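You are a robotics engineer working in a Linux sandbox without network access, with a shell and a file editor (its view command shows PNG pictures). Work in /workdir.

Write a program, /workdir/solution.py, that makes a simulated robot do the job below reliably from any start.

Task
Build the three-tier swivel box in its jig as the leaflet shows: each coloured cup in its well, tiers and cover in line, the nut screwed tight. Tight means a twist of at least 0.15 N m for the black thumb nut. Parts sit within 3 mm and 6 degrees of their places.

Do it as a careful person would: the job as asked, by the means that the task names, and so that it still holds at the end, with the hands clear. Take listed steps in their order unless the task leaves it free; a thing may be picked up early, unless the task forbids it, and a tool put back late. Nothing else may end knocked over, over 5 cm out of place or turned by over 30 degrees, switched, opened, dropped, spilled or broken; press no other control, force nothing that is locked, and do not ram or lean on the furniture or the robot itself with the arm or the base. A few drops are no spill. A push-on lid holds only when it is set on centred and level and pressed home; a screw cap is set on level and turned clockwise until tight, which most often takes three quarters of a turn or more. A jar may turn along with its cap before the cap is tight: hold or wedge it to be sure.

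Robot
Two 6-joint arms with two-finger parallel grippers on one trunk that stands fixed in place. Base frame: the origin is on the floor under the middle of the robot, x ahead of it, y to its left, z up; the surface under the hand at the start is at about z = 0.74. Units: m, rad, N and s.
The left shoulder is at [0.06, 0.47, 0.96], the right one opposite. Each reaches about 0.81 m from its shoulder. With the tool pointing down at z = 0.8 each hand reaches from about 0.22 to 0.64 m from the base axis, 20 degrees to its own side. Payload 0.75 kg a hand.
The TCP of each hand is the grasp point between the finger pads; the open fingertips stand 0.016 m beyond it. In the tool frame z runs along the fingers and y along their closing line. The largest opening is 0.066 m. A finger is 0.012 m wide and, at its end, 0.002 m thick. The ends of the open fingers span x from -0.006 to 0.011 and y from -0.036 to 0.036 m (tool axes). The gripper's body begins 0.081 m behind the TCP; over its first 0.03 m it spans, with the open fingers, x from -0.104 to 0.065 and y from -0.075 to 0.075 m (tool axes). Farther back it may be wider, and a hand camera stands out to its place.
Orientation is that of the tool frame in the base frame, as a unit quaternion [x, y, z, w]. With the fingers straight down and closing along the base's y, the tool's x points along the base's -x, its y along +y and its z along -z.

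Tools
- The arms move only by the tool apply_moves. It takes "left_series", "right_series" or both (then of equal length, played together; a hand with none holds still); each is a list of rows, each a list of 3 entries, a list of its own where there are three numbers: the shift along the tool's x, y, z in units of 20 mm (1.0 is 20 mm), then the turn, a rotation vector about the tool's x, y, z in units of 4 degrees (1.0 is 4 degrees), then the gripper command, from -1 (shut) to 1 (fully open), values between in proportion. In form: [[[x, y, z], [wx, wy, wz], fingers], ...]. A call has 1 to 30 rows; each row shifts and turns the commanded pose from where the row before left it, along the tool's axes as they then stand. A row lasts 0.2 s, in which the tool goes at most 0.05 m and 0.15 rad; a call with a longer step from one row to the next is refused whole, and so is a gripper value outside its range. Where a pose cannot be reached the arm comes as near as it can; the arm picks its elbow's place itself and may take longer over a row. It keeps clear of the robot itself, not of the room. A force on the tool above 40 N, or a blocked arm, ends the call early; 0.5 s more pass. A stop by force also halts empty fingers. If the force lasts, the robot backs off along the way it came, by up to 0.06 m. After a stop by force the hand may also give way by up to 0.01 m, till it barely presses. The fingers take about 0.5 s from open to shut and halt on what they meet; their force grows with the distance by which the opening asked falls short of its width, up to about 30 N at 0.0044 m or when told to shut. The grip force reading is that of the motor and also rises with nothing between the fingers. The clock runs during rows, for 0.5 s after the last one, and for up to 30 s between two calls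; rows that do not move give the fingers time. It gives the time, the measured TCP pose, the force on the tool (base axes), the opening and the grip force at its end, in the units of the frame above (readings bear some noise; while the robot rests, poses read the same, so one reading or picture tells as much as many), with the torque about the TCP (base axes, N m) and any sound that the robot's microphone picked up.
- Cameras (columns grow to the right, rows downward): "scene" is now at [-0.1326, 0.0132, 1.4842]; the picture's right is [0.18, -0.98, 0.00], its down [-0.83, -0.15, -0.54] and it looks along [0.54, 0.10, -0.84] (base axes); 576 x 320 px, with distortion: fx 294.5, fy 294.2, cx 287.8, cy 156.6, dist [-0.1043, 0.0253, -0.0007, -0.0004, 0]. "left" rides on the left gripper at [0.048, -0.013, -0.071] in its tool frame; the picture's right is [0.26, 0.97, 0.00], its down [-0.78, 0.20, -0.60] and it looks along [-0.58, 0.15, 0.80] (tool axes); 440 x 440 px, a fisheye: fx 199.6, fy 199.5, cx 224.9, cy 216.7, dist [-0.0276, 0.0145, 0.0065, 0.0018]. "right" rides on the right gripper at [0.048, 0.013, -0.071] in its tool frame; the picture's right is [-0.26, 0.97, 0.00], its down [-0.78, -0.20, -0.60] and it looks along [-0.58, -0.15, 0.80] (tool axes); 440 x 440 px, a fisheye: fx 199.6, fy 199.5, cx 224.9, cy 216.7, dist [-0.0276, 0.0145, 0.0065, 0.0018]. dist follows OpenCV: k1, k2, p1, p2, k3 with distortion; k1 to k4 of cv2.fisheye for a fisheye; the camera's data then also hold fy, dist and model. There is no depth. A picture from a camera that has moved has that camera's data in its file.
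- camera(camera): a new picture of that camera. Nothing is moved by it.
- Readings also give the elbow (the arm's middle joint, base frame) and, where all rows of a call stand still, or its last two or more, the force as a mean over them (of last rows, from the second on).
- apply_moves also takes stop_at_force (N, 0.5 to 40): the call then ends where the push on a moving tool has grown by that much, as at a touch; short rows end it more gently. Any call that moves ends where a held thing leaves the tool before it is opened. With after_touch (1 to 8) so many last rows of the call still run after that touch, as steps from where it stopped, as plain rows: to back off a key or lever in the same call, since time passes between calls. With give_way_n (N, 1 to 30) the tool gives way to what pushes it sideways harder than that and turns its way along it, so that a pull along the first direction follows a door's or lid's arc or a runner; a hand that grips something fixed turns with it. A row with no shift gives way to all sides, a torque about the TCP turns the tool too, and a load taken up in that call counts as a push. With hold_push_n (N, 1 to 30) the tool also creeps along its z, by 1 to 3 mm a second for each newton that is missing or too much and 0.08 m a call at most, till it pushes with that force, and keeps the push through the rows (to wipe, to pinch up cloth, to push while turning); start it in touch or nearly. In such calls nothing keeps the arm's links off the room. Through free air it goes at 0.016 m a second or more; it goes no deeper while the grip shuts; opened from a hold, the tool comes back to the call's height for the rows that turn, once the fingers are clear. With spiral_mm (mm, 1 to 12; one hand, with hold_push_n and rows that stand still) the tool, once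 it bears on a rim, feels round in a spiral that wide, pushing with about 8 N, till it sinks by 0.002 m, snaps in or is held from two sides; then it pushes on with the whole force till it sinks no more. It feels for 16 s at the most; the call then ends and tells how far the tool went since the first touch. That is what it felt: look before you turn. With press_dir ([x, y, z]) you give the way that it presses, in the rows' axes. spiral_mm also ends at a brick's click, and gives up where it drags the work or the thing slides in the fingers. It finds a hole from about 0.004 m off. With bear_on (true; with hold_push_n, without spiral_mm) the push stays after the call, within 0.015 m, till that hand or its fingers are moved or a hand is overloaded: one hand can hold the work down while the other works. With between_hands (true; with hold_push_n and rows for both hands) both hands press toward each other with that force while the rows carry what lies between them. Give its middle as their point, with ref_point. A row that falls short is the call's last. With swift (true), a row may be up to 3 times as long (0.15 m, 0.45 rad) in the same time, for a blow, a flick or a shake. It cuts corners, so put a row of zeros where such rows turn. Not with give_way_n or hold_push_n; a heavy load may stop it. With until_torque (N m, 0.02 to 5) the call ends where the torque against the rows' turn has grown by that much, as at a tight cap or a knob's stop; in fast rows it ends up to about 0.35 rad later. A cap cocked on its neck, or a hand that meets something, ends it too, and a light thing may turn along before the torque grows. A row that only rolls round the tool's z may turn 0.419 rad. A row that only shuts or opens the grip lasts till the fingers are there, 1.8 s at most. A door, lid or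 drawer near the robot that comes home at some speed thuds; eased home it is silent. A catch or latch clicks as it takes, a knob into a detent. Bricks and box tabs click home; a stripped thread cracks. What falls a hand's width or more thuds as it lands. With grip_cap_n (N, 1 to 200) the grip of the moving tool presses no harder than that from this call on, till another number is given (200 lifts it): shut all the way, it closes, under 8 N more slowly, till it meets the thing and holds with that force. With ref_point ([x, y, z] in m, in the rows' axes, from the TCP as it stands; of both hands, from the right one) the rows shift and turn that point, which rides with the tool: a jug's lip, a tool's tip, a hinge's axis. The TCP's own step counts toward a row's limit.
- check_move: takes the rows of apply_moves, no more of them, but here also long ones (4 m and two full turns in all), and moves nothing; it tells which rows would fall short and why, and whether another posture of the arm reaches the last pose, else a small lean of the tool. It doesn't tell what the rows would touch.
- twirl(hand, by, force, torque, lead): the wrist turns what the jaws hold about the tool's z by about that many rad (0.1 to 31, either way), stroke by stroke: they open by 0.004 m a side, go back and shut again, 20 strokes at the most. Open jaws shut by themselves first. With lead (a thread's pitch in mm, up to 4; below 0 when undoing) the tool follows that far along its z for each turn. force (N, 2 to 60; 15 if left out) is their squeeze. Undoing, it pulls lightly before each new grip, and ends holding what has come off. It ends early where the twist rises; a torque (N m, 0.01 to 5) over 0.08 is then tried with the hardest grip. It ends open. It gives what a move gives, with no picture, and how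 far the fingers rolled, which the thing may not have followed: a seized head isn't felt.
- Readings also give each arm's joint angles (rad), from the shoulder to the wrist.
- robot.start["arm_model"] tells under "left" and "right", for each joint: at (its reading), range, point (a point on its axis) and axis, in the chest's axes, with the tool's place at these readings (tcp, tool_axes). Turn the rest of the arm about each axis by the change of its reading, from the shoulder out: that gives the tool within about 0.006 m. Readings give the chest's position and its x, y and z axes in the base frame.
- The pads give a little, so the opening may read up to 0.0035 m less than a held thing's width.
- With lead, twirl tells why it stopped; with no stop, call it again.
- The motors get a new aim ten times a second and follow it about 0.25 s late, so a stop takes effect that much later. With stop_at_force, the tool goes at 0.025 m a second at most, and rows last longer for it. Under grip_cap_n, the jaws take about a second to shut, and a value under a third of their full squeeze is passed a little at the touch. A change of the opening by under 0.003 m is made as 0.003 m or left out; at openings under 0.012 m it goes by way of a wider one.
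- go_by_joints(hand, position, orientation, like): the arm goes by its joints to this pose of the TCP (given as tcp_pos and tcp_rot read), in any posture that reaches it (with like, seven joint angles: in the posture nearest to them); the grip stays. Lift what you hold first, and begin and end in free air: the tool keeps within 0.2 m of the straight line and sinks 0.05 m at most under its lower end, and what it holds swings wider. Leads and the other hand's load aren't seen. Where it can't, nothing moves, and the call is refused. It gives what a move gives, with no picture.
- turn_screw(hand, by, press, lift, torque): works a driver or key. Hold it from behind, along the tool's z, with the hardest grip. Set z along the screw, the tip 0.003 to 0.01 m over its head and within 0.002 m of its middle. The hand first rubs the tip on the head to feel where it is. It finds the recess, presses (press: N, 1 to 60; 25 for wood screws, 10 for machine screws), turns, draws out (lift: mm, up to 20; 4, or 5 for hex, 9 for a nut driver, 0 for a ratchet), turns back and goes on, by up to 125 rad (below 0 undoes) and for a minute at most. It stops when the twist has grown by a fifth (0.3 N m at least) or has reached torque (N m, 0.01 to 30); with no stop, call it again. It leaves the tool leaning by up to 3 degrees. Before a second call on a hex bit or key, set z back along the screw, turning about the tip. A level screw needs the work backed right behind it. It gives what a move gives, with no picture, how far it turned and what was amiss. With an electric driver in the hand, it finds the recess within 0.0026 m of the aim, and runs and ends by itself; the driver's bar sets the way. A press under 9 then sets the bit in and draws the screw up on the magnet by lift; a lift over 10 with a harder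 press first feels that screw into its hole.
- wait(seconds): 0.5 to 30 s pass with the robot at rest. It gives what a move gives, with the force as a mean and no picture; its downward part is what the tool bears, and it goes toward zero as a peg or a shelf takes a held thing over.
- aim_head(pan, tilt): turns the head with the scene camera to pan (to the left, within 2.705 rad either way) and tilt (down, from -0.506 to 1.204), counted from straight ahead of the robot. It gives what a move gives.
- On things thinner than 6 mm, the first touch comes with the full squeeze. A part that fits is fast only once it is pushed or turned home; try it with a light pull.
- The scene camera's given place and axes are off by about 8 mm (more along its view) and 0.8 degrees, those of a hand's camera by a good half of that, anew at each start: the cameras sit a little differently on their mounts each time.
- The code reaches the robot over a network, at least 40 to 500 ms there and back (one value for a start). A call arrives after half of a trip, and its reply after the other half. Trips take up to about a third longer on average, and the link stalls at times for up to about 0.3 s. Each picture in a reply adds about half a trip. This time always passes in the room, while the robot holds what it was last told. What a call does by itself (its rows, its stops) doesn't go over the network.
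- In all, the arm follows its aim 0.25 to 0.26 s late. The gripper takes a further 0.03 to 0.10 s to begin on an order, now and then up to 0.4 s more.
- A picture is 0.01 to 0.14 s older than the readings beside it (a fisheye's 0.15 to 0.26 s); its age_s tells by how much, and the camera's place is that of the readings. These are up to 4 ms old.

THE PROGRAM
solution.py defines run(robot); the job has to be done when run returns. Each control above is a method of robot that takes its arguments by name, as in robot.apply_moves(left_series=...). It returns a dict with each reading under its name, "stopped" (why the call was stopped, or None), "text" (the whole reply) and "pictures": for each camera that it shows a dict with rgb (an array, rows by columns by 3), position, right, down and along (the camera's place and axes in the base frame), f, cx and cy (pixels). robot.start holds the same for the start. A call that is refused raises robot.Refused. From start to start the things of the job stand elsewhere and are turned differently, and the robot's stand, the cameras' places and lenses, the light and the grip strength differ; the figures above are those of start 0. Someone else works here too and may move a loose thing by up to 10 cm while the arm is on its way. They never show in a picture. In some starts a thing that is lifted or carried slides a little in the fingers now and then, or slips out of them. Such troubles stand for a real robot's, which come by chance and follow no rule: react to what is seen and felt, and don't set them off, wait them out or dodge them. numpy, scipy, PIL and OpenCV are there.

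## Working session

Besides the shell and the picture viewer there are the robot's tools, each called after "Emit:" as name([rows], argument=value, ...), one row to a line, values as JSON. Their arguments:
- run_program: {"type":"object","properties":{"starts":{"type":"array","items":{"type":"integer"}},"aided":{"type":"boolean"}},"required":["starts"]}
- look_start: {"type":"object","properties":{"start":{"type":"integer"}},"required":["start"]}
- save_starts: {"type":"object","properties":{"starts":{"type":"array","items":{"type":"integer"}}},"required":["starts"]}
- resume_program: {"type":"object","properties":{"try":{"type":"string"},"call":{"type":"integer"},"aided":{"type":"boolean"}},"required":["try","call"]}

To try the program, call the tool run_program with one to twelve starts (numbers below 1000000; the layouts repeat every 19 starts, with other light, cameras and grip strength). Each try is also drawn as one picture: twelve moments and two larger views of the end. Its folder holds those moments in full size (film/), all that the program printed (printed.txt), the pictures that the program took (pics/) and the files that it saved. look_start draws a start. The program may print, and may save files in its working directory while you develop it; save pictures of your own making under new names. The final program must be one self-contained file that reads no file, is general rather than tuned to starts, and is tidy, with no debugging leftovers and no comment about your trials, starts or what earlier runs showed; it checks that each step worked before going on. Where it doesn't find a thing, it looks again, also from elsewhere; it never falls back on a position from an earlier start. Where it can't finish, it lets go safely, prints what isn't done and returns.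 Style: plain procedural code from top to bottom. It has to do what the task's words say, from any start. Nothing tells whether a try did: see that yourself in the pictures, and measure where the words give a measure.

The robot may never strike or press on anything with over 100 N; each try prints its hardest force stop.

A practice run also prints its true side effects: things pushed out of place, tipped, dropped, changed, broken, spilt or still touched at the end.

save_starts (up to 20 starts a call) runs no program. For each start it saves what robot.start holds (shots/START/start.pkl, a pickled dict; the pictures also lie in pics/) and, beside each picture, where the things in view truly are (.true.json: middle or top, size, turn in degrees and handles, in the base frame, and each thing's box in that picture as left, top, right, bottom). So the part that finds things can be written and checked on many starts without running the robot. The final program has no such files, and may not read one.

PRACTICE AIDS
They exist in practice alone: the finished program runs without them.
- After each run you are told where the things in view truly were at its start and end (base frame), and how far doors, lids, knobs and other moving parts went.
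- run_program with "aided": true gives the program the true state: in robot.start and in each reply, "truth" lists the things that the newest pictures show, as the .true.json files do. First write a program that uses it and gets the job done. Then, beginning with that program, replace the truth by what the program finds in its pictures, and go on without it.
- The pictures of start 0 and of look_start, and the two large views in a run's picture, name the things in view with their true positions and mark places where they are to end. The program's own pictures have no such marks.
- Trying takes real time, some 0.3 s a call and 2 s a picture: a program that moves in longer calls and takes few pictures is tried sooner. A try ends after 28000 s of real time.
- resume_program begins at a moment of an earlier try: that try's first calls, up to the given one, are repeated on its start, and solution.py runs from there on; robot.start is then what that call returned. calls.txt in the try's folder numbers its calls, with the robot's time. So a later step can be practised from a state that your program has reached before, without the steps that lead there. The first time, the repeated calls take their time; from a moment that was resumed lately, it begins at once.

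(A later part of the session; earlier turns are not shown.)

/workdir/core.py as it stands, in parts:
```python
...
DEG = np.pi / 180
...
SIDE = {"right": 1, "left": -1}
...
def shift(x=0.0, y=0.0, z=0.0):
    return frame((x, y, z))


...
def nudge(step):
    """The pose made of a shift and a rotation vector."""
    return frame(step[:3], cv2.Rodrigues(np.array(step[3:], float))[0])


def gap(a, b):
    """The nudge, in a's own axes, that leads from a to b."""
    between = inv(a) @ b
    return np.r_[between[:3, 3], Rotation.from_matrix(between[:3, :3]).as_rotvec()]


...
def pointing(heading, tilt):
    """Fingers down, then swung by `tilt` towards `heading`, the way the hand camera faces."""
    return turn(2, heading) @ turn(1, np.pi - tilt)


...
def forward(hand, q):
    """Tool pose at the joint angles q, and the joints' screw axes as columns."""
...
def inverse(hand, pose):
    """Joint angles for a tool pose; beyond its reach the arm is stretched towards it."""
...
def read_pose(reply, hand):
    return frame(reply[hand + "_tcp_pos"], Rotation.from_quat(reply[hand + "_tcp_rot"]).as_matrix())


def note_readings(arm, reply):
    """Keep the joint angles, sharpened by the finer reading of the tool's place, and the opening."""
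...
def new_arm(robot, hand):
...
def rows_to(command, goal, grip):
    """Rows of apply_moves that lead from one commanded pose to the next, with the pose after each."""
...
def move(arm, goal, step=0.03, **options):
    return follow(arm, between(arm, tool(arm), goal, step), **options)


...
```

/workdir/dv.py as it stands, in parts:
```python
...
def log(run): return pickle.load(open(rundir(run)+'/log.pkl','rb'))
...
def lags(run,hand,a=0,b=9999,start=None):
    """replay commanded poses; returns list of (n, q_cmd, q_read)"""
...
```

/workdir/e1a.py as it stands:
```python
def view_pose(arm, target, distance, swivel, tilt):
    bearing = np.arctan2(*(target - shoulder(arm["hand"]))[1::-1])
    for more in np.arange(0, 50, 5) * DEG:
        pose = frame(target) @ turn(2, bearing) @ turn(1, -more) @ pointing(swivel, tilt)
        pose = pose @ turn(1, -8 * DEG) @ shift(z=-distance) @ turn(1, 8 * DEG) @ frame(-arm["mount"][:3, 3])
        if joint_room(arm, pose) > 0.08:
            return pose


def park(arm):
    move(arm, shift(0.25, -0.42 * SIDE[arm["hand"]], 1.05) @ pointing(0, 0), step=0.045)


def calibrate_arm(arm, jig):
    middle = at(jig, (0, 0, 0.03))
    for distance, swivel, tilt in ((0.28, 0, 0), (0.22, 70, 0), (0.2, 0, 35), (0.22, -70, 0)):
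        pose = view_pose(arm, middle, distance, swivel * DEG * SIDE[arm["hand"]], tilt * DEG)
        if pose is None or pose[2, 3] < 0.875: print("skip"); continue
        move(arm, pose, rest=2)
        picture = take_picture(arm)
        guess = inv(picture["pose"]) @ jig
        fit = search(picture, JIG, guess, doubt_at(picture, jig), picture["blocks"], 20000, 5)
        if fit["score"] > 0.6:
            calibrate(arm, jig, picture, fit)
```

```bash
cd /workdir; python3 -c "
from dv import *
run='011_start7'; tags={e['n']:e['tag'] for e in log(run) if e['kind']=='tag'}; R={e['n']:e['reply'] for e in log(run) if e['kind']=='call'}
c=None; LG={n:(qc,q) for n,qc,q,k in lags(run,'right')}; last=None
for n in range(3,max(R)+1):
    if n in LG: qc=LG[n][0]
    a={'hand':'right'}; note_readings(a,R[n]); q=a['q']; C=forward('right',qc)[0]; g=gap(C,forward('right',q)[0])*1000
    if n==3: C0=C
    print(n,tags.get(n,'')[:7].ljust(7),'cmd',(gap(C0,C)*1000)[:2].round(1),'err',g.round(1)[:3],'lag',((q-qc)*1000).round(0).astype(int))
"
```

```text
3         cmd [0. 0.] err [ 0.2  0.4 -1.1] lag [ 1 -6  6  0 -5  6]
4 wait    cmd [0. 0.] err [-0.3  0.5 -1.2] lag [ 1 -5  4  0 -5  6]
5 wait    cmd [0. 0.] err [-0.3  0.5 -1.4] lag [ 1 -5  4  0 -5  4]
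6 wait    cmd [0. 0.] err [-0.6  0.6 -1.4] lag [ 1 -4  3  0 -5  4]
7 zero    cmd [0. 0.] err [-0.6  0.6 -1.5] lag [ 1 -4  2  0 -4  4]
8 zero    cmd [0. 0.] err [-0.6  0.7 -1.5] lag [ 1 -4  2  0 -4  4]
9 zero    cmd [0. 0.] err [-0.6  0.7 -1.5] lag [ 1 -4  2  0 -4  4]
10 zero    cmd [0. 0.] err [-0.9  0.7 -1.3] lag [ 1 -3  0  0 -3  4]
11 zero    cmd [0. 0.] err [-0.9  0.7 -1.3] lag [ 1 -3  0  0 -3  4]
12 tiny    cmd [0.  0.1] err [-0.5  0.6 -1.3] lag [ 1 -3  0  0 -2  4]
13 tiny    cmd [0. 0.] err [-0.6  0.7 -1.4] lag [ 1 -3  0  0 -2  4]
14 tiny    cmd [0.  0.1] err [-0.6  0.6 -1.3] lag [ 1 -3  0  0 -2  4]
15 tiny    cmd [0. 0.] err [-0.7  0.7 -1.3] lag [ 1 -2  0  0 -2  4]
16 tiny    cmd [0.  0.1] err [-0.7  0.6 -1.3] lag [ 1 -2  0  0 -2  4]
17 tiny    cmd [0. 0.] err [-0.7  0.7 -1.3] lag [ 1 -2  0  0 -2  4]
18 x3      cmd [3. 0.] err [-1.7  0.5  1. ] lag [  1   9 -12   0   5   2]
19 x3      cmd [0. 0.] err [1.4 0.5 1.2] lag [ 1 -2  7  0 -3  2]
20 x3      cmd [3. 0.] err [-1.5  0.5  2.5] lag [ 1  9 -8  0  0  2]
21 x3      cmd [0. 0.] err [1.5 0.3 1.7] lag [ 1 -2  9  0 -5  2]
22 x3      cmd [3. 0.] err [-1.8  0.3  1.7] lag [  0  10 -11   0   3   2]
23 x3      cmd [0. 0.] err [1.2 0.3 1.7] lag [ 0 -1  8  0 -6  2]
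24 x3      cmd [3. 0.] err [-1.4  0.3  2.5] lag [ 0 10 -9  0  1  2]
25 x3      cmd [0. 0.] err [1.7 0.3 2.5] lag [ 1 -1 11  0 -7  2]
26 x3 rest cmd [3. 0.] err [-0.5  0.2  3.5] lag [ 0 10 -5  0  0  2]
27 x3 rest cmd [0. 0.] err [2.1 0.4 2.3] lag [ 1 -1 11  0 -5  2]
28 x3 rest cmd [3. 0.] err [-1.   0.3  2.4] lag [ 1  9 -9 -2  4  1]
29 x3 rest cmd [0. 0.] err [1.1 0.2 1. ] lag [ 1 -1  6 -2 -3  1]
30 x3 rest cmd [3. 0.] err [-1.4  0.2  2.1] lag [  1  10 -10  -2   4   1]
31 x3 rest cmd [0. 0.] err [1.7 0.2 1.7] lag [ 1 -1  8 -2 -3  1]
32 there a cmd [0. 0.] err [1.2 0.2 1.4] lag [ 1 -1  7 -2 -3  1]
33 there a cmd [0. 0.] err [1.4 0.1 0.9] lag [ 0 -1  5  0  0  1]
34 there a cmd [0. 0.] err [2.3 0.  1.4] lag [ 0 -1  7  0  2  1]
35 there a cmd [0. 0.] err [2.3 0.  1.3] lag [ 0 -1  7  0  2  1]
36 there a cmd [0. 0.] err [ 2.3 -0.   1.1] lag [ 0 -1  6  0  4  1]
37 there a cmd [0. 0.] err [ 1.  -0.3 -0.1] lag [-1 -1  1  0  3  1]
38 slow x3 cmd [3. 0.] err [-1.3 -0.3  1.5] lag [ -1  10 -13   0   8  -1]
39 slow x3 cmd [0. 0.] err [ 1.2 -0.3  0.4] lag [-1  0  2  0  3 -1]
40 slow x3 cmd [3. 0.] err [-1.1 -0.3  2.1] lag [ -1  11 -13   0   8  -1]
41 slow x3 cmd [0. 0.] err [ 1.4 -0.4  0.7] lag [-1  0  2  0  4 -1]
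42 slow x3 cmd [3. 0.] err [-2.  -0.4  0.8] lag [ -1  11 -17   0  11  -1]
43 slow x3 cmd [0. 0.] err [ 1.1 -0.3  0.6] lag [-1  0  1  0  3 -1]
44 x.5     cmd [0.5 0. ] err [ 0.5 -0.4  0.5] lag [-1  3 -3  0  5 -1]
45 x.5     cmd [1. 0.] err [-0.  -0.4  0.5] lag [-1  4 -6  0  7 -1]
46 x.5     cmd [1.5 0. ] err [-0.6 -0.4  0.5] lag [-1  6 -9  0  8 -1]
47 x.5     cmd [2. 0.] err [-1.  -0.5  1. ] lag [ -1   8 -11   0   8  -1]
48 x.5     cmd [2.5 0. ] err [-1.4 -0.5  1.2] lag [ -1  10 -14   0   9  -1]
49 x.5     cmd [3. 0.] err [-1.6 -0.5  1.3] lag [ -1  11 -16   0  10  -1]
50 x.5     cmd [3.5 0. ] err [-1.3 -0.3  2.3] lag [ -1  13 -15   0  10  -1]
51 x.5     cmd [4. 0.] err [-0.6 -0.5  3.5] lag [ -1  15 -15   0  11  -1]
52 x.5     cmd [4.5 0. ] err [-0.8 -0.4  3.7] lag [ -1  16 -16   0  13  -1]
53 x.5     cmd [5. 0.] err [-0.7 -0.4  5.2] lag [ -1  18 -14   0   9  -1]
54 y.5     cmd [5.  0.5] err [-0.6 -0.9  5.3] lag [ -2  18 -14   0   9  -2]
55 y.5     cmd [5. 1.] err [-0.3 -1.2  5.4] lag [ -3  18 -13   0   9  -3]
56 y.5     cmd [5.  1.5] err [-0.2 -1.5  5.5] lag [ -3  18 -12   0   9  -4]
57 y.5     cmd [5. 2.] err [-0.1 -0.9  5.5] lag [ -2  17 -12   0   9  -3]
58 y.5     cmd [5.  2.5] err [-0.2 -1.4  5.4] lag [ -3  17 -12   0   9  -4]
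59 y.5     cmd [5. 3.] err [-0.1 -1.7  5.4] lag [ -4  17 -12   0   9  -5]
60 y.5     cmd [5.  3.5] err [-0.1 -2.2  5.4] lag [ -5  17 -12   0   9  -6]
61 y.5     cmd [5. 4.] err [ 0.1 -2.4  5.5] lag [ -6  17 -11   2   9  -7]
62 y.5     cmd [5.  4.5] err [ 0.  -1.4  5.5] lag [ -4  17 -11   2   9  -5]
63 y.5     cmd [5. 5.] err [-0.  -1.7  5.6] lag [ -4  17 -10   2   7  -4]
64 y3      cmd [5. 8.] err [ 0.1 -1.5  5.5] lag [ -4  16 -10   2   7  -5]
65 y3      cmd [5. 5.] err [0.1 1.5 5.5] lag [  2  16 -10   2   8   1]
66 y3      cmd [5. 8.] err [ 0.4 -1.5  5.6] lag [-4 16 -9  2  7 -5]
67 y3      cmd [5. 5.] err [0.3 1.  5.6] lag [ 1 16 -9  2  7  1]
68 y3      cmd [5. 8.] err [ 0.3 -2.   5.4] lag [-5 15 -8  2  7 -5]
69 y3      cmd [5. 5.] err [0.3 1.  5.4] lag [ 1 15 -9  2  7  1]
70 roll    cmd [5. 5.] err [0.3 0.8 5.4] lag [ 1 15 -9  0  7 -2]
71 roll    cmd [5. 5.] err [0.3 0.5 5.4] lag [ 1 15 -9 -2  7 12]
72 roll    cmd [5. 5.] err [0.2 0.1 5.3] lag [ 2 15 -9 -4  7  1]
73 roll    cmd [5. 5.] err [ 1.3 -0.   4.9] lag [  1  15 -10  -4  14   3]
```

```bash
cd /workdir; cat > e4.py <<'EOF'
def run(robot):
    arms = {hand: new_arm(robot, hand) for hand in SIDE}
    for hand, arm in arms.items():
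        park(arm)
    R = arms["right"]
    move(R, shift(0.47, -0.08, 0.87) @ pointing(75 * DEG, 15 * DEG), rest=3)
    move(R, shift(0.47, -0.08, 0.85) @ pointing(75 * DEG, 15 * DEG), rest=3)
    def step(dq, rest=1):
        aim = forward("right", inverse("right", R["command"]) + np.array(dq) / 1000)[0]
        rows = rows_to(R["command"], aim, 1) + rows_to(aim, aim, 1) * rest
        before = R["q"]; R["command"] = aim
        note_readings(R, robot.apply_moves(right_series=[r for r, _ in rows]))
        return (R["q"] - before) * 1000
    for name, mask in (("wrist", [0, 0, 0, 1, 1, 0]), ("waist elbow", [0.4, 0, 1, 0, 0, 0])):
        for size, n in ((3, 8), (-3, 10), (6, 6), (-6, 6), (16, 1), (-16, 1), (16, 1), (-16, 1)):
            out = np.array([step(np.array(mask) * size) for _ in range(n)])
            print(name, size, *[" ".join("%.1f" % v for v in out[:, j]) + " |" for j in np.nonzero(mask)[0]])
    for size, n in ((4, 8), (-8, 9), (8, 8)):
        out = np.array([step([0, size, 0, 0, 0, 0]) for _ in range(n)])
        print("shoulder", size, " ".join("%.1f" % v for v in out[:, 1]), "others", np.abs(np.delete(out, 1, 1)).max(0).round(1))
EOF
cat core.py e1a.py e4.py harness.py > solution.py
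```

```text
(no output)
```

Emit:
run_program(starts=[7,21])

```text
start 7: the program ran to its end; ended at 103 s after 97 calls; force stops 0; side effects: none; picture: runs/012_start7/film.png
truly, at the start (base frame, m): pale tier middle [0.532, 0.227, 0.751], turned -171.0 degrees; dark tier middle [0.437, -0.237, 0.751], turned 84.0 degrees; swivel cover middle [0.252, -0.276, 0.746], turned -153.0 degrees; little lacquered cup middle [0.28, 0.345, 0.748], turned 71.0 degrees; little lacquered cup middle [0.257, 0.15, 0.748], turned -167.0 degrees; little lacquered cup middle [0.48, -0.042, 0.748], turned -101.0 degrees; little lacquered cup middle [0.413, -0.138, 0.748], turned 95.0 degrees; little lacquered cup middle [0.31, -0.104, 0.748], turned 101.0 degrees; little lacquered cup middle [0.285, 0.059, 0.748], turned 53.0 degrees; brass collar middle [0.264, -0.054, 0.744], turned 168.0 degrees; black thumb nut middle [0.28, -0.161, 0.752], turned 118.0 degrees; bottom tier middle [0.4, -0.02, 0.793], turned -90.0 degrees; leaflet middle [0.632, -0.082, 0.873], turned -92.0 degrees; grooved post middle [0.45, -0.512, 0.797], turned -90.0 degrees; grooved post middle [0.45, -0.578, 0.797], turned 0.0 degrees
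truly, at the end (base frame, m): pale tier middle [0.532, 0.227, 0.751], turned -171.0 degrees; dark tier middle [0.437, -0.237, 0.751], turned 84.0 degrees; swivel cover middle [0.252, -0.276, 0.746], turned -153.0 degrees; little lacquered cup middle [0.28, 0.345, 0.748], turned 71.0 degrees; little lacquered cup middle [0.257, 0.15, 0.748], turned -167.0 degrees; little lacquered cup middle [0.48, -0.042, 0.748], turned -101.0 degrees; little lacquered cup middle [0.413, -0.138, 0.748], turned 95.0 degrees; little lacquered cup middle [0.31, -0.104, 0.748], turned 101.0 degrees; little lacquered cup middle [0.285, 0.059, 0.748], turned 53.0 degrees; brass collar middle [0.264, -0.054, 0.744], turned 168.0 degrees; black thumb nut middle [0.28, -0.161, 0.752], turned 118.0 degrees; bottom tier middle [0.4, -0.02, 0.793], turned -90.0 degrees; leaflet middle [0.632, -0.082, 0.873], turned -92.0 degrees; grooved post middle [0.45, -0.512, 0.797], turned -90.0 degrees
wrist 3 -0.0 4.0 0.0 8.1 0.1 6.8 0.0 5.0 | -0.1 8.8 0.0 -0.1 4.9 0.5 -0.0 0.3 |
wrist -3 -2.9 -0.0 -0.0 -7.1 -0.0 0.1 -7.0 -0.0 -7.0 -0.1 | -0.3 -0.1 2.8 -1.2 -0.3 -8.5 -3.9 -0.0 -1.6 0.5 |
wrist 6 -1.8 6.0 8.1 5.1 6.8 6.0 | -0.1 -1.6 -0.6 16.0 5.4 7.1 |
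wrist -6 -0.0 -13.0 0.1 -6.1 -0.3 -13.9 | -2.3 -9.0 -5.1 -2.1 -2.8 -4.9 |
wrist 16 10.1 | 3.1 |
wrist -16 -10.0 | -10.3 |
wrist 16 11.9 | 7.1 |
wrist -16 -12.0 | -9.0 |
waist elbow 3 0.6 -0.1 0.1 1.0 0.9 1.4 1.3 -0.2 | 0.5 -0.2 2.0 2.0 10.2 3.3 4.6 2.1 |
waist elbow -3 0.9 0.0 0.4 -0.6 0.7 -0.3 -3.5 -0.4 -0.1 -0.9 | -0.4 0.0 -1.0 -2.0 -6.4 -0.4 -5.3 -7.5 -1.4 -1.6 |
waist elbow 6 -0.2 0.0 0.5 5.3 2.1 2.3 | 0.0 3.2 12.4 3.5 3.2 6.8 |
waist elbow -6 -0.1 -0.6 -3.1 -3.6 -0.6 -3.9 | 0.1 -0.0 -11.8 -1.5 -10.9 -2.5 |
waist elbow 16 4.4 | 0.6 |
waist elbow -16 -2.3 | -10.1 |
waist elbow 16 0.0 | 5.1 |
waist elbow -16 0.3 | -3.7 |
shoulder 4 0.4 0.5 0.1 -0.2 6.0 4.0 3.2 4.4 others [1.6 4.7 2.1 5.9 4. ]
shoulder -8 0.5 -0.2 0.3 -0.2 -1.0 -3.3 -6.5 -8.4 -8.9 others [0.6 1.4 3.1 3.5 7. ]
shoulder 8 0.0 -1.0 0.1 -0.2 0.1 1.5 10.1 8.3 others [0.5 1.8 3.9 5.2 2. ]
calls 97 t 103.4 cpu 1

start 21: the program ran to its end; ended at 106 s after 97 calls; force stops 0; side effects: none; picture: runs/012_start21/film.png
truly, at the start (base frame, m): pale tier middle [0.567, 0.3, 0.751], turned 76.0 degrees; dark tier middle [0.582, -0.133, 0.751], turned -82.0 degrees; swivel cover middle [0.441, -0.267, 0.746], turned -92.0 degrees; little lacquered cup middle [0.405, 0.392, 0.748], turned 171.0 degrees; little lacquered cup middle [0.454, 0.334, 0.748], turned 153.0 degrees; little lacquered cup middle [0.329, 0.113, 0.748], turned -80.0 degrees; little lacquered cup middle [0.403, -0.07, 0.748], turned -57.0 degrees; little lacquered cup middle [0.422, 0.07, 0.748], turned -92.0 degrees; little lacquered cup middle [0.565, 0.168, 0.748], turned -112.0 degrees; brass collar middle [0.375, -0.003, 0.744], turned -82.0 degrees; black thumb nut middle [0.311, -0.317, 0.752],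 turned -160.0 degrees; bottom tier middle [0.5, 0.03, 0.793], turned -90.0 degrees
truly, at the end (base frame, m): pale tier middle [0.567, 0.3, 0.751], turned 76.0 degrees; dark tier middle [0.582, -0.133, 0.751], turned -82.0 degrees; swivel cover middle [0.441, -0.267, 0.746], turned -92.0 degrees; little lacquered cup middle [0.405, 0.392, 0.748], turned 171.0 degrees; little lacquered cup middle [0.454, 0.334, 0.748], turned 153.0 degrees; little lacquered cup middle [0.329, 0.113, 0.748], turned -80.0 degrees; little lacquered cup middle [0.403, -0.07, 0.748], turned -57.0 degrees; little lacquered cup middle [0.422, 0.07, 0.748], turned -92.0 degrees; little lacquered cup middle [0.565, 0.168, 0.748], turned -112.0 degrees; brass collar middle [0.375, -0.003, 0.744], turned -82.0 degrees; black thumb nut middle [0.311, -0.317, 0.752], turned -160.0 degrees; bottom tier middle [0.5, 0.03, 0.793], turned -90.0 degrees; leaflet middle [0.743, 0.017, 0.873], turned -88.0 degrees; grooved post middle [0.55, -0.462, 0.797], turned -90.0 degrees
wrist 3 -0.0 -0.1 2.0 0.0 13.9 0.0 0.0 2.9 | -1.7 0.2 5.1 -0.1 6.7 1.4 0.2 19.7 |
wrist -3 0.3 -7.0 -0.1 0.0 -5.1 -0.9 -4.1 0.0 -0.0 -5.0 | 0.0 -10.5 -0.0 -0.2 -10.5 0.1 -9.7 -0.5 -0.2 -5.5 |
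wrist 6 0.1 -0.3 9.2 13.0 -0.0 4.0 | 5.1 8.0 -1.0 7.0 1.7 15.8 |
wrist -6 -0.1 -4.9 -7.0 -0.1 -5.0 -6.0 | -4.6 -2.0 -2.3 -13.5 -3.6 -0.2 |
wrist 16 6.0 | -1.5 |
wrist -16 -10.9 | -10.9 |
wrist 16 10.9 | 14.8 |
wrist -16 -9.1 | -8.7 |
waist elbow 3 0.0 0.2 0.7 2.6 1.3 -0.1 0.2 1.6 | 1.2 3.9 0.2 4.3 1.9 4.3 0.2 5.1 |
waist elbow -3 0.2 -0.0 -0.5 -0.2 -0.1 -0.1 -1.5 -2.5 -0.5 -0.4 | -0.5 -3.6 -1.0 -0.6 -4.0 -1.9 -6.0 0.1 -0.2 -3.7 |
waist elbow 6 0.1 2.3 0.7 1.2 2.4 2.0 | 0.1 6.7 5.4 3.7 14.7 5.6 |
waist elbow -6 1.1 0.2 -1.5 -3.4 -3.3 -1.7 | -3.2 -10.2 -2.2 -6.3 -6.7 -9.5 |
waist elbow 16 2.4 | 14.0 |
waist elbow -16 -3.1 | -26.0 |
waist elbow 16 0.1 | 22.6 |
waist elbow -16 0.2 | -4.4 |
shoulder 4 0.3 0.3 0.6 5.6 2.4 4.3 1.5 3.6 others [0.5 4.3 3.1 6.5 2. ]
shoulder -8 0.6 -0.0 -0.3 -0.1 -0.3 -8.1 -9.9 -0.6 -10.9 others [ 0.4  2.5  3.5 12.4 10. ]
shoulder 8 -0.4 -0.9 0.0 0.1 0.0 7.3 5.9 13.1 others [0.6 0.9 3.  5.5 9. ]
calls 97 t 105.7 cpu 1
```

```bash
cd /workdir; cat > ikfit2.py <<'EOF'
from ikfit import *
def data2(run,per):
    hand='right'; L=log(run); c=read_pose(L[0]['reply'],hand) if L[0]['kind']=='first' else None; out=[]; c0=c
    for e in L:
        if e['kind']!='call' or 't' not in e['reply']: continue
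        rows=e['args'].get(hand+'_series',[]); aims=[]
        for r in rows:
            st=np.r_[np.array(r[0])*.02,np.array(r[1])*4*DEG]
            aims+=[c@nudge(st*(k+1)/per) for k in range(per)]; c=c@nudge(st)
        arm={'hand':hand}; note_readings(arm,e['reply'])
        if rows: out.append((e['n'],aims,arm['q']))
    return hand,c0,out
if __name__=='__main__':
    DS=[data2(r,2) for r in ('012_start7','012_start21')]
    h,c0,out=DS[1]; prev=None
    for n,aims,q in out[2:40]:
        qc=inverse(h,aims[-1]); e=gap(aims[-1],forward(h,q)[0])*1000
        print(n,((qc-inverse(h,out[2][1][-1]))*1000).round(0).astype(int),((q-out[2][2])*1000).round(0).astype(int),e.round(1))
EOF
python3 ikfit2.py
```

```text
4 [0 0 0 0 0 0] [0 0 0 0 0 0] [-3.5  1.4 -5.5 -1.  -8.4 -6.2]
5 [0 0 0 3 3 0] [ 0  0  1  0 -2  2] [-3.5  0.7 -5.2  3.2 -9.4 -5.6]
6 [0 0 0 6 6 0] [ 0  0  2  0 -1  2] [-3.4 -0.  -5.   6.8 -9.5 -7.1]
7 [0 0 0 9 9 0] [0 3 2 2 4 7] [-2.3  0.4 -3.3  4.2 -4.6 -2.3]
8 [ 0  0  0 12 12  0] [0 3 2 2 3 7] [-2.4 -0.3 -3.2  8.1 -5.4 -3.9]
9 [ 0  0  0 15 15  0] [ 0  3  2 16 10  2] [-3.   1.4 -3.3 -1.3 -8.5 -2.9]
10 [ 0  0  0 18 18  0] [ 0  4  1 16 12  2] [-3.   0.7 -3.2  1.8 -8.3 -4.5]
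11 [ 0  0  0 21 21  0] [ 0  5  1 16 12  0] [-3.  -0.1 -3.   5.4 -8.6 -7.9]
12 [ 0  0  0 24 24  0] [-1  7 -6 19 31  2] [-1.9  1.  -3.5 -2.7  0.9 -6.5]
13 [ 0  0  0 21 21  0] [-2  7 -6 19 32  0] [-1.7  1.2 -3.7 -6.2  1.  -5.9]
14 [ 0  0  0 18 18  0] [-2  7 -7 12 21  5] [-2.4 -0.4 -3.6  1.2 -2.7 -2.8]
15 [ 0  0  0 15 15  0] [-2  7 -7 12 21  7] [-2.1  0.2 -3.4 -2.7 -1.6  1.1]
16 [ 0  0  0 12 12  0] [-2  8 -7 12 21  7] [-2.   0.9 -3.4 -6.4 -1.1  2.6]
17 [0 0 0 9 9 0] [-2  8 -6  7 10  7] [-2.7 -0.2 -3.1 -0.8 -5.1  1.9]
18 [0 0 0 6 6 0] [-2  8 -7  6 10  5] [-2.5  0.5 -2.9 -4.2 -3.7  0.8]
19 [0 0 0 3 3 0] [-2  9 -5  2  1  5] [-2.8 -0.4 -2.4 -0.1 -6.8  0.9]
20 [0 0 0 0 0 0] [-2  8 -4  2  0  5] [-2.3  0.5 -2.2 -4.3 -5.6  2.7]
21 [ 0  0  0 -3 -3  0] [-2  9 -4  2  0  5] [-2.1  1.2 -2.  -8.1 -4.7  4.5]
22 [ 0  0  0 -6 -6  0] [-2  9 -5 -3 -5  5] [-2.4  0.5 -2.1 -5.  -5.9  3.5]
23 [0 0 0 0 0 0] [-2  9 -4 -3  0  5] [-1.9 -0.2 -1.8 -1.  -2.9 -0. ]
24 [0 0 0 6 6 0] [-3 10 -5 -3  8  5] [-0.8 -1.1 -1.8  2.2  1.7 -2.8]
25 [ 0  0  0 12 12  0] [-3 10 -5  6  7  2] [-2.1 -1.4 -1.6  4.1 -4.9 -4.2]
26 [ 0  0  0 18 18  0] [-2 10 -4 19 14 -4] [-2.7 -0.2 -1.4 -1.4 -7.7 -6.7]
27 [ 0  0  0 24 24  0] [-3 10 -3 19 15  3] [-2.2 -1.4 -1.1  4.6 -6.6 -2.5]
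28 [ 0  0  0 30 30  0] [-3 10 -2 23 31  3] [-0.2 -0.3 -1.  -0.6  2.7 -3.5]
29 [ 0  0  0 24 24  0] [-3 11 -3 23 26  2] [-0.7  0.4 -0.9 -5.2  0.3 -1.3]
30 [ 0  0  0 18 18  0] [-2 11 -3 18 24  2] [-0.4  1.2 -0.9 -8.4  2.7 -1. ]
31 [ 0  0  0 12 12  0] [-2 11 -3 11 22  2] [ 0.2  1.4 -1.  -9.9  6.  -1.5]
32 [0 0 0 6 6 0] [-3 11 -4 11  9 -2] [-1.5  1.  -0.9 -8.9 -3.2 -2. ]
33 [0 0 0 0 0 0] [-3 11 -3  6  5 -2] [ -1.1   1.6  -0.9 -11.2  -1.5  -1.4]
34 [ 0  0  0 -6 -6  0] [-3 11 -4  0  5 -2] [ -0.4   2.   -0.9 -14.6   2.6  -1.2]
35 [ 0  0  0 10 10  0] [-3 11 -4  6  3  2] [-1.8 -1.2 -0.6  2.4 -4.9 -2.6]
36 [ 0  0  0 -6 -6  0] [-2 12 -5 -5 -8  0] [-1.8  0.1 -0.5 -4.  -3.9 -2.1]
37 [ 0  0  0 10 10  0] [-3 12 -4  6  7  5] [-1.3 -0.6 -0.5 -0.2 -1.9  0.2]
38 [ 0  0  0 -6 -6  0] [-3 12 -3 -3 -1  3] [-0.6  1.1 -0.4 -9.4  0.5  2.3]
39 [ 1  0  3 -6 -6  0] [-3 11 -2 -3 -5  3] [-1.5 -0.2 -1.1 -5.8 -4.   3.2]
40 [ 2  0  6 -6 -6  0] [-3 12  2 -5 -6  3] [-0.9 -1.  -0.9 -4.  -3.1  3.3]
41 [ 4  0  9 -6 -6  0] [-2 12  2 -5 -6  2] [-1.6 -1.6 -1.5 -2.6 -5.3  2.5]
```

```bash
cd /workdir; cat > ikfit3.py <<'EOF'
from ikfit2 import *
from multiprocessing import Pool
band=np.array([2.5,20,6.5,3.5,3.5,3])/1000
DS=[data2(r,2) for r in ('012_start7','012_start21','011_start7')]
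def f(x):
    r=np.vstack([np.diff(sim(D,*x[:4],band,x[4])[2:],axis=0) for D in DS]); return (np.sqrt((r**2).mean(0))*1000).round(2),x
if __name__=='__main__':
    print(f((1e-6,1e-6,0.001,1,30)))
    G=list(itertools.product((1e-4,5e-4,1e-3),(0.003,0.01,0.02),(0.02,0.05),(0.05,0.15,0.4),(30,)))+list(itertools.product((1e-6,),(1e-6,),(0.02,0.05,0.1),(0.05,0.15,0.4),(1,3)))
    with Pool(2) as p: R=p.map(f,G)
    for x in sorted(R,key=lambda x:x[0][2:].sum())[:8]: print(x)
EOF
time OMP_NUM_THREADS=1 python3 ikfit3.py
```

```text
(array([0.69, 1.13, 3.12, 2.15, 3.87, 2.  ]), (1e-06, 1e-06, 0.001, 1, 30))
(array([0.69, 1.1 , 3.  , 2.15, 3.91, 1.99]), (1e-06, 1e-06, 0.05, 0.4, 1))
(array([0.69, 1.11, 3.03, 2.14, 3.89, 2.  ]), (1e-06, 1e-06, 0.1, 0.4, 3))
(array([0.69, 1.12, 3.05, 2.15, 3.89, 1.99]), (1e-06, 1e-06, 0.02, 0.15, 1))
(array([0.69, 1.13, 3.07, 2.15, 3.88, 2.  ]), (0.0005, 0.003, 0.02, 0.4, 30))
(array([0.69, 1.13, 3.07, 2.15, 3.88, 2.  ]), (0.0005, 0.01, 0.02, 0.4, 30))
(array([0.69, 1.13, 3.07, 2.15, 3.88, 2.  ]), (0.0005, 0.02, 0.02, 0.4, 30))
(array([0.69, 1.11, 3.06, 2.15, 3.89, 2.  ]), (1e-06, 1e-06, 0.02, 0.05, 3))
(array([0.69, 1.12, 3.07, 2.15, 3.88, 2.  ]), (1e-06, 1e-06, 0.05, 0.15, 3))
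real	0m12.044s
user	0m22.247s
sys	0m0.093s
```

```bash
cd /workdir; ls; wc -l src/*.py *.py; cat src/p1_frames.py src/p2_shapes.py
```

```text
ba.pkl
ba.py
ba_f.py
base.py
cams.py
core.py
dev.py
dv.py
e1.py
e1a.py
e2.py
e3.py
e4.py
err.pkl
errfit.py
errfit2.py
exp.py
fitsag.py
geo.py
harness.py
ikfit.py
ikfit2.py
ikfit3.py
kin.py
lm.py
montage.py
mounts.pkl
pics
runs
shots
solution.py
src
start0
track.py
v
   162 src/p1_frames.py
   105 src/p2_shapes.py
   174 src/p3_track.py
   110 src/p4_move.py
    71 src/p5_calib.py
   166 src/p7_plan.py
    66 ba.py
    52 ba_f.py
    55 base.py
    22 cams.py
   788 core.py
    45 dev.py
    57 dv.py
    48 e1.py
    26 e1a.py
   159 e2.py
    34 e3.py
    20 e4.py
    20 errfit.py
    23 errfit2.py
    29 exp.py
    24 fitsag.py
    28 geo.py
    78 harness.py
    37 ikfit.py
    18 ikfit2.py
    11 ikfit3.py
    34 kin.py
    39 lm.py
    11 montage.py
   912 solution.py
   138 track.py
  3562 total
"""Build the three-tier swivel box in its jig.

Poses are 4x4 matrices in metres; the sizes of things are written in millimetres. The jig, where
it is first seen, fixes the world frame, and each arm is calibrated against it with its own camera.
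"""
import cv2
import numpy as np
from scipy.ndimage import gaussian_filter1d
from scipy.optimize import linear_sum_assignment
from scipy.spatial import ConvexHull
from scipy.spatial.transform import Rotation

MM = 0.001
DEG = np.pi / 180
TABLE = 0.74
SIDE = {"right": 1, "left": -1}


# ---------------------------------------------------------------- frames

def frame(position=(0, 0, 0), rotation=np.eye(3)):
    pose = np.eye(4)
    pose[:3, :3] = rotation
    pose[:3, 3] = position
    return pose


def shift(x=0.0, y=0.0, z=0.0):
    return frame((x, y, z))


def turn(axis, angle):
    """Rotation about the x (0), y (1) or z (2) axis."""
    i, j = (axis + 1) % 3, (axis + 2) % 3
    pose = np.eye(4)
    pose[i, i] = pose[j, j] = np.cos(angle)
    pose[j, i] = np.sin(angle)
    pose[i, j] = -pose[j, i]
    return pose


def inv(pose):
    return frame(-pose[:3, :3].T @ pose[:3, 3], pose[:3, :3].T)


def at(pose, points):
    return np.asarray(points, float) @ pose[:3, :3].T + pose[:3, 3]


def nudge(step):
    """The pose made of a shift and a rotation vector."""
    return frame(step[:3], cv2.Rodrigues(np.array(step[3:], float))[0])


def gap(a, b):
    """The nudge, in a's own axes, that leads from a to b."""
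    between = inv(a) @ b
    return np.r_[between[:3, 3], Rotation.from_matrix(between[:3, :3]).as_rotvec()]


def adjoint(pose):
    """Carries a small nudge from the pose's own axes into its parent's."""
    rotation = pose[:3, :3]
    arm = np.cross(pose[:3, 3], rotation.T).T
    return np.block([[rotation, arm], [np.zeros((3, 3)), rotation]])


def spread(millimetres, degrees, about=np.eye(4)):
    """Covariance of a pose that is unsure by so much along and round the axes of `about`."""
    sigma = np.r_[np.broadcast_to(millimetres, 3) * MM, np.broadcast_to(degrees, 3) * DEG]
    root = adjoint(about) * sigma
    return root @ root.T


def wrap(angle):
    return (angle + np.pi) % (2 * np.pi) - np.pi


def yaw_of(pose):
    return np.arctan2(-pose[0, 1], pose[1, 1])


def lean_of(pose):
    return np.arccos(np.clip(pose[2, 2], -1, 1))


def upright(x, y, z, yaw):
    return shift(x, y, z) @ turn(2, yaw)


def apart(a, b):
    return np.hypot(*(a[:2, 3] - b[:2, 3]))


def pointing(heading, tilt):
    """Fingers down, then swung by `tilt` towards `heading`, the way the hand camera faces."""
    return turn(2, heading) @ turn(1, np.pi - tilt)


# ---------------------------------------------------------------- kinematics

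UPPER_ARM = np.hypot(0.06, 0.3)
UPPER_BEND = np.arctan2(0.06, 0.3)
FOREARM = 0.3
WRIST_TO_TCP = 0.1997
JOINT_LOW = np.array([-2.9, -1.6, 0.42, -1.9, 0.25, -2.93])
JOINT_HIGH = np.array([2.9, 1.16, 2.75, 1.9, 2.1, 2.93])


def shoulder(hand):
    return np.array([0.06, -0.47 * SIDE[hand], 0.96])


def forward(hand, q):
    """Tool pose at the joint angles q, and the joints' screw axes as columns."""
    side = SIDE[hand]
    chain = [(2, side, 0, (0, 0, 0)), (1, 1, 0, (0.06, 0, 0.3)), (1, 1, -np.pi / 2, (FOREARM, 0, 0)),
             (0, side, 0, (0, 0, 0)), (1, 1, 0, (0, 0, 0)), (0, side, 0, (WRIST_TO_TCP, 0, 0))]
    pose, points, axes = frame(shoulder(hand)), [], []
    for angle, (axis, sign, zero, link) in zip(q, chain):
        points.append(pose[:3, 3])
        axes.append(sign * pose[:3, axis])
        pose = pose @ turn(axis, sign * angle + zero) @ frame(link)
    return pose @ turn(1, np.pi / 2), np.c_[np.cross(points, axes), axes].T


def inverse(hand, pose):
    """Joint angles for a tool pose; beyond its reach the arm is stretched towards it."""
    side = SIDE[hand]
    x, y, z = pose[:3, 3] - WRIST_TO_TCP * pose[:3, 2] - shoulder(hand)
    bearing, radius = np.arctan2(y, x), np.hypot(x, y)
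    span = np.hypot(radius, z)
    cosine = (UPPER_ARM ** 2 + span ** 2 - FOREARM ** 2) / (2 * UPPER_ARM * span)
    upper = np.arctan2(z, radius) + np.arccos(min(cosine, 1))
    fore = np.arctan2(z - UPPER_ARM * np.sin(upper), radius - UPPER_ARM * np.cos(upper))
    lift = np.pi / 2 - upper - UPPER_BEND
    wrist = turn(1, fore) @ turn(2, -bearing) @ pose @ turn(1, -np.pi / 2)
    return np.array([side * bearing, lift, np.pi / 2 - fore - lift,
                     side * np.arctan2(wrist[1, 0], -wrist[2, 0]), np.arccos(np.clip(wrist[0, 0], -1, 1)),
                     side * np.arctan2(wrist[0, 1], wrist[0, 2])])


def tool_at(arm, q):
    """Where the tool truly is when the joints read q."""
    return frame(arm["errors"][6:9]) @ forward(arm["hand"], q + arm["errors"][:6])[0]


def joints_for(arm, pose):
    """What the joints read when the tool truly is at this pose."""
    return inverse(arm["hand"], frame(-arm["errors"][6:9]) @ pose) - arm["errors"][:6]


def tool(arm):
    return tool_at(arm, arm["q"])


def joint_room(arm, pose):
    """How far the tightest joint is from its useful limit at this pose; below zero it is out of reach."""
    q = joints_for(arm, pose)
    return min((q - JOINT_LOW).min(), (JOINT_HIGH - q).min(), q[2] + arm["errors"][2] - JOINT_LOW[2])


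# ---------------------------------------------------------------- shapes
# A shape has sharp edges (rows of point and direction), rounded bodies that show an outline,
# and convex solids that hide what lies behind them. Its origin is under its middle.

TIER_LENGTH, TIER_WIDTH, TIER_HEIGHT, COVER_HEIGHT = 124.0, 50.0, 23.0, 12.0
POST_X, FAR_WELL_X, NEAR_WELL_X = 49.9, -36.9, 9.0
BOARD = (-85, 85, -42.1, 45, 1.5, 13.1)
BOTTOM_TIER = (-62, 62, -25, 25, 13.1, 26.7)
STOP = (-69.5, -52.4, 26.6, 42.3, 13.1, 80.9)
POST_TOP = 101.8
CUP_PROFILE = [(12.4, 0), (14.2, 3), (15.4, 6), (16.1, 10), (16.0, 12.5), (15.4, 15), (14.5, 17)]
COLLAR_PROFILE = [(8.0, 0), (8.6, 0.6), (8.6, 7.2), (8.0, 7.8)]
NUT_PROFILE = [(12, 0), (13.35, 5), (13.35, 16), (12.4, 18.8), (9.6, 21.2), (5.5, 22.8), (2, 23.4)]


def line(start, end, step=3.0, trim=2.0):
    start, end = np.array(start, float), np.array(end, float)
    length = np.linalg.norm(end - start)
    way = (end - start) / length
    along = np.linspace(trim, length - trim, max(2, int((length - 2 * trim) / step) + 1))
    return np.c_[(start + along[:, None] * way) * MM, np.tile(way, (len(along), 1))]


def ring(x, y, z, radius, count=None):
    angle = np.linspace(0, 2 * np.pi, count or max(14, int(radius * 3)), endpoint=False)
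    cos, sin = np.cos(angle), np.sin(angle)
    return np.c_[(x + radius * cos) * MM, (y + radius * sin) * MM, 0 * cos + z * MM, -sin, cos, 0 * cos]


def rim(box, z, trim=2.0):
    ends = [(box[0], box[2], z), (box[1], box[2], z), (box[1], box[3], z), (box[0], box[3], z)]
    return [line(ends[i - 1], ends[i], trim=trim) for i in range(4)]


def uprights(box):
    return [line((x, y, box[4]), (x, y, box[5])) for x in box[:2] for y in box[2:4]]


def corners(box):
    return np.array([(x, y, z) for x in box[:2] for y in box[2:4] for z in box[4:]]) * MM


def lathe(profile, x=0.0, count=48):
    return np.vstack([ring(x, 0, z, radius, count)[:, :3] for radius, z in profile])


def solid(points, grow=-0.3):
    """The planes that bound the convex hull of the points."""
    planes = np.unique(np.round(ConvexHull(points).equations, 6), axis=0)
    return planes - [0, 0, 0, grow * MM]


def jig_shape():
    post = [(2.7, BOTTOM_TIER[5] + 3), (2.7, POST_TOP - 0.8), (1.9, POST_TOP)]
    edges = rim(BOARD, BOARD[4]) + rim(BOARD, BOARD[5]) + uprights(BOARD)
    edges += rim(STOP, STOP[5]) + uprights(STOP) + rim(BOTTOM_TIER, BOTTOM_TIER[5], 4)
    edges += [ring(x, 0, BOTTOM_TIER[5], 17.55) for x in (FAR_WELL_X, NEAR_WELL_X)]
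    edges += [ring(x, y, 14.2, 3.9, 10) for x in (-74.9, 74.9) for y in (17.8, -32.2)]
    solids = [solid(corners(box)) for box in (BOARD, BOTTOM_TIER, STOP)] + [solid(lathe(post, POST_X, 8))]
    return {"edges": np.vstack(edges), "rounds": [lathe(post, POST_X, 24)], "solids": solids}


def slab_shape(height, wells):
    box = (-TIER_LENGTH / 2, TIER_LENGTH / 2, -TIER_WIDTH / 2, TIER_WIDTH / 2, 0.7, height)
    edges = rim(box, box[4], 4) + rim(box, height, 4) + [ring(POST_X, 0, height, 3.0)]
    edges += [ring(x, 0, height, 17.55) for x in wells]
    return {"edges": np.vstack(edges), "rounds": [], "solids": [solid(corners(box))], "body": corners(box),
            "height": height * MM, "width": TIER_WIDTH * MM, "round": False}


def turned_shape(profile, bore):
    height = profile[-1][1]
    body = lathe(profile, count=12)
    return {"edges": ring(0, 0, height, bore) if bore else np.zeros((0, 6)), "rounds": [lathe(profile)],
            "solids": [], "body": body, "height": height * MM,
            "width": 2 * max(radius for radius, _ in profile) * MM, "round": True}


def finger_shape(opening):
    """The edges of both fingers that the hand camera sees, in the tool frame."""
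    edges = []
    for side in (-1, 1):
        near, far, back, outer, heel = [(x, side * (opening / MM / 2 + y), z) for x, y, z in (
            (7.2, 0, 16), (-1.6, 0, 16), (-23.8, 6.15, -45), (7.9, 2.33, 16), (17.4, 23.3, -32))]
        edges += [line(near, far, 0.5, 1.5), line(far, back, 1.5, 3), line(outer, heel, 1.5, 3)]
    return {"edges": np.vstack(edges), "rounds": [], "solids": []}


JIG = jig_shape()
SHAPES = {"tier": slab_shape(TIER_HEIGHT, (FAR_WELL_X, NEAR_WELL_X)), "cover": slab_shape(COVER_HEIGHT, ()),
          "cup": turned_shape(CUP_PROFILE, 10.5), "collar": turned_shape(COLLAR_PROFILE, 2.95),
          "nut": turned_shape(NUT_PROFILE, None)}
for _shape in SHAPES.values():
    _shape["hull"] = solid(_shape["body"], 1.0)

# One finger, its y counted outward from its pad, and the body of the gripper.
FINGER = [np.array(piece) * MM for piece in (
    [(x, y, z) for x, z, ys in ((7.9, 16, (0, 2.4)), (-2, 16, (0, 2.4)), (17.4, -32, (5, 24)), (-26, -50, (7, 26)))
     for y in ys],
    [(x, y, z) for y in (5, 29) for x, z in ((17, -32), (23, -38), (24, -45), (20, -53), (14, -56), (-27, -54),
                                             (-27, -45))])] + [corners((-26, 16, 7, 36, -80, -52))]
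FINGER_SOLIDS = {side: [solid(piece * [1, side, 1], 1.2) for piece in FINGER] for side in (-1, 1)}
PALM_SOLID = solid(corners((-110, 10, -90, 90, -110, -66)), 0)
```

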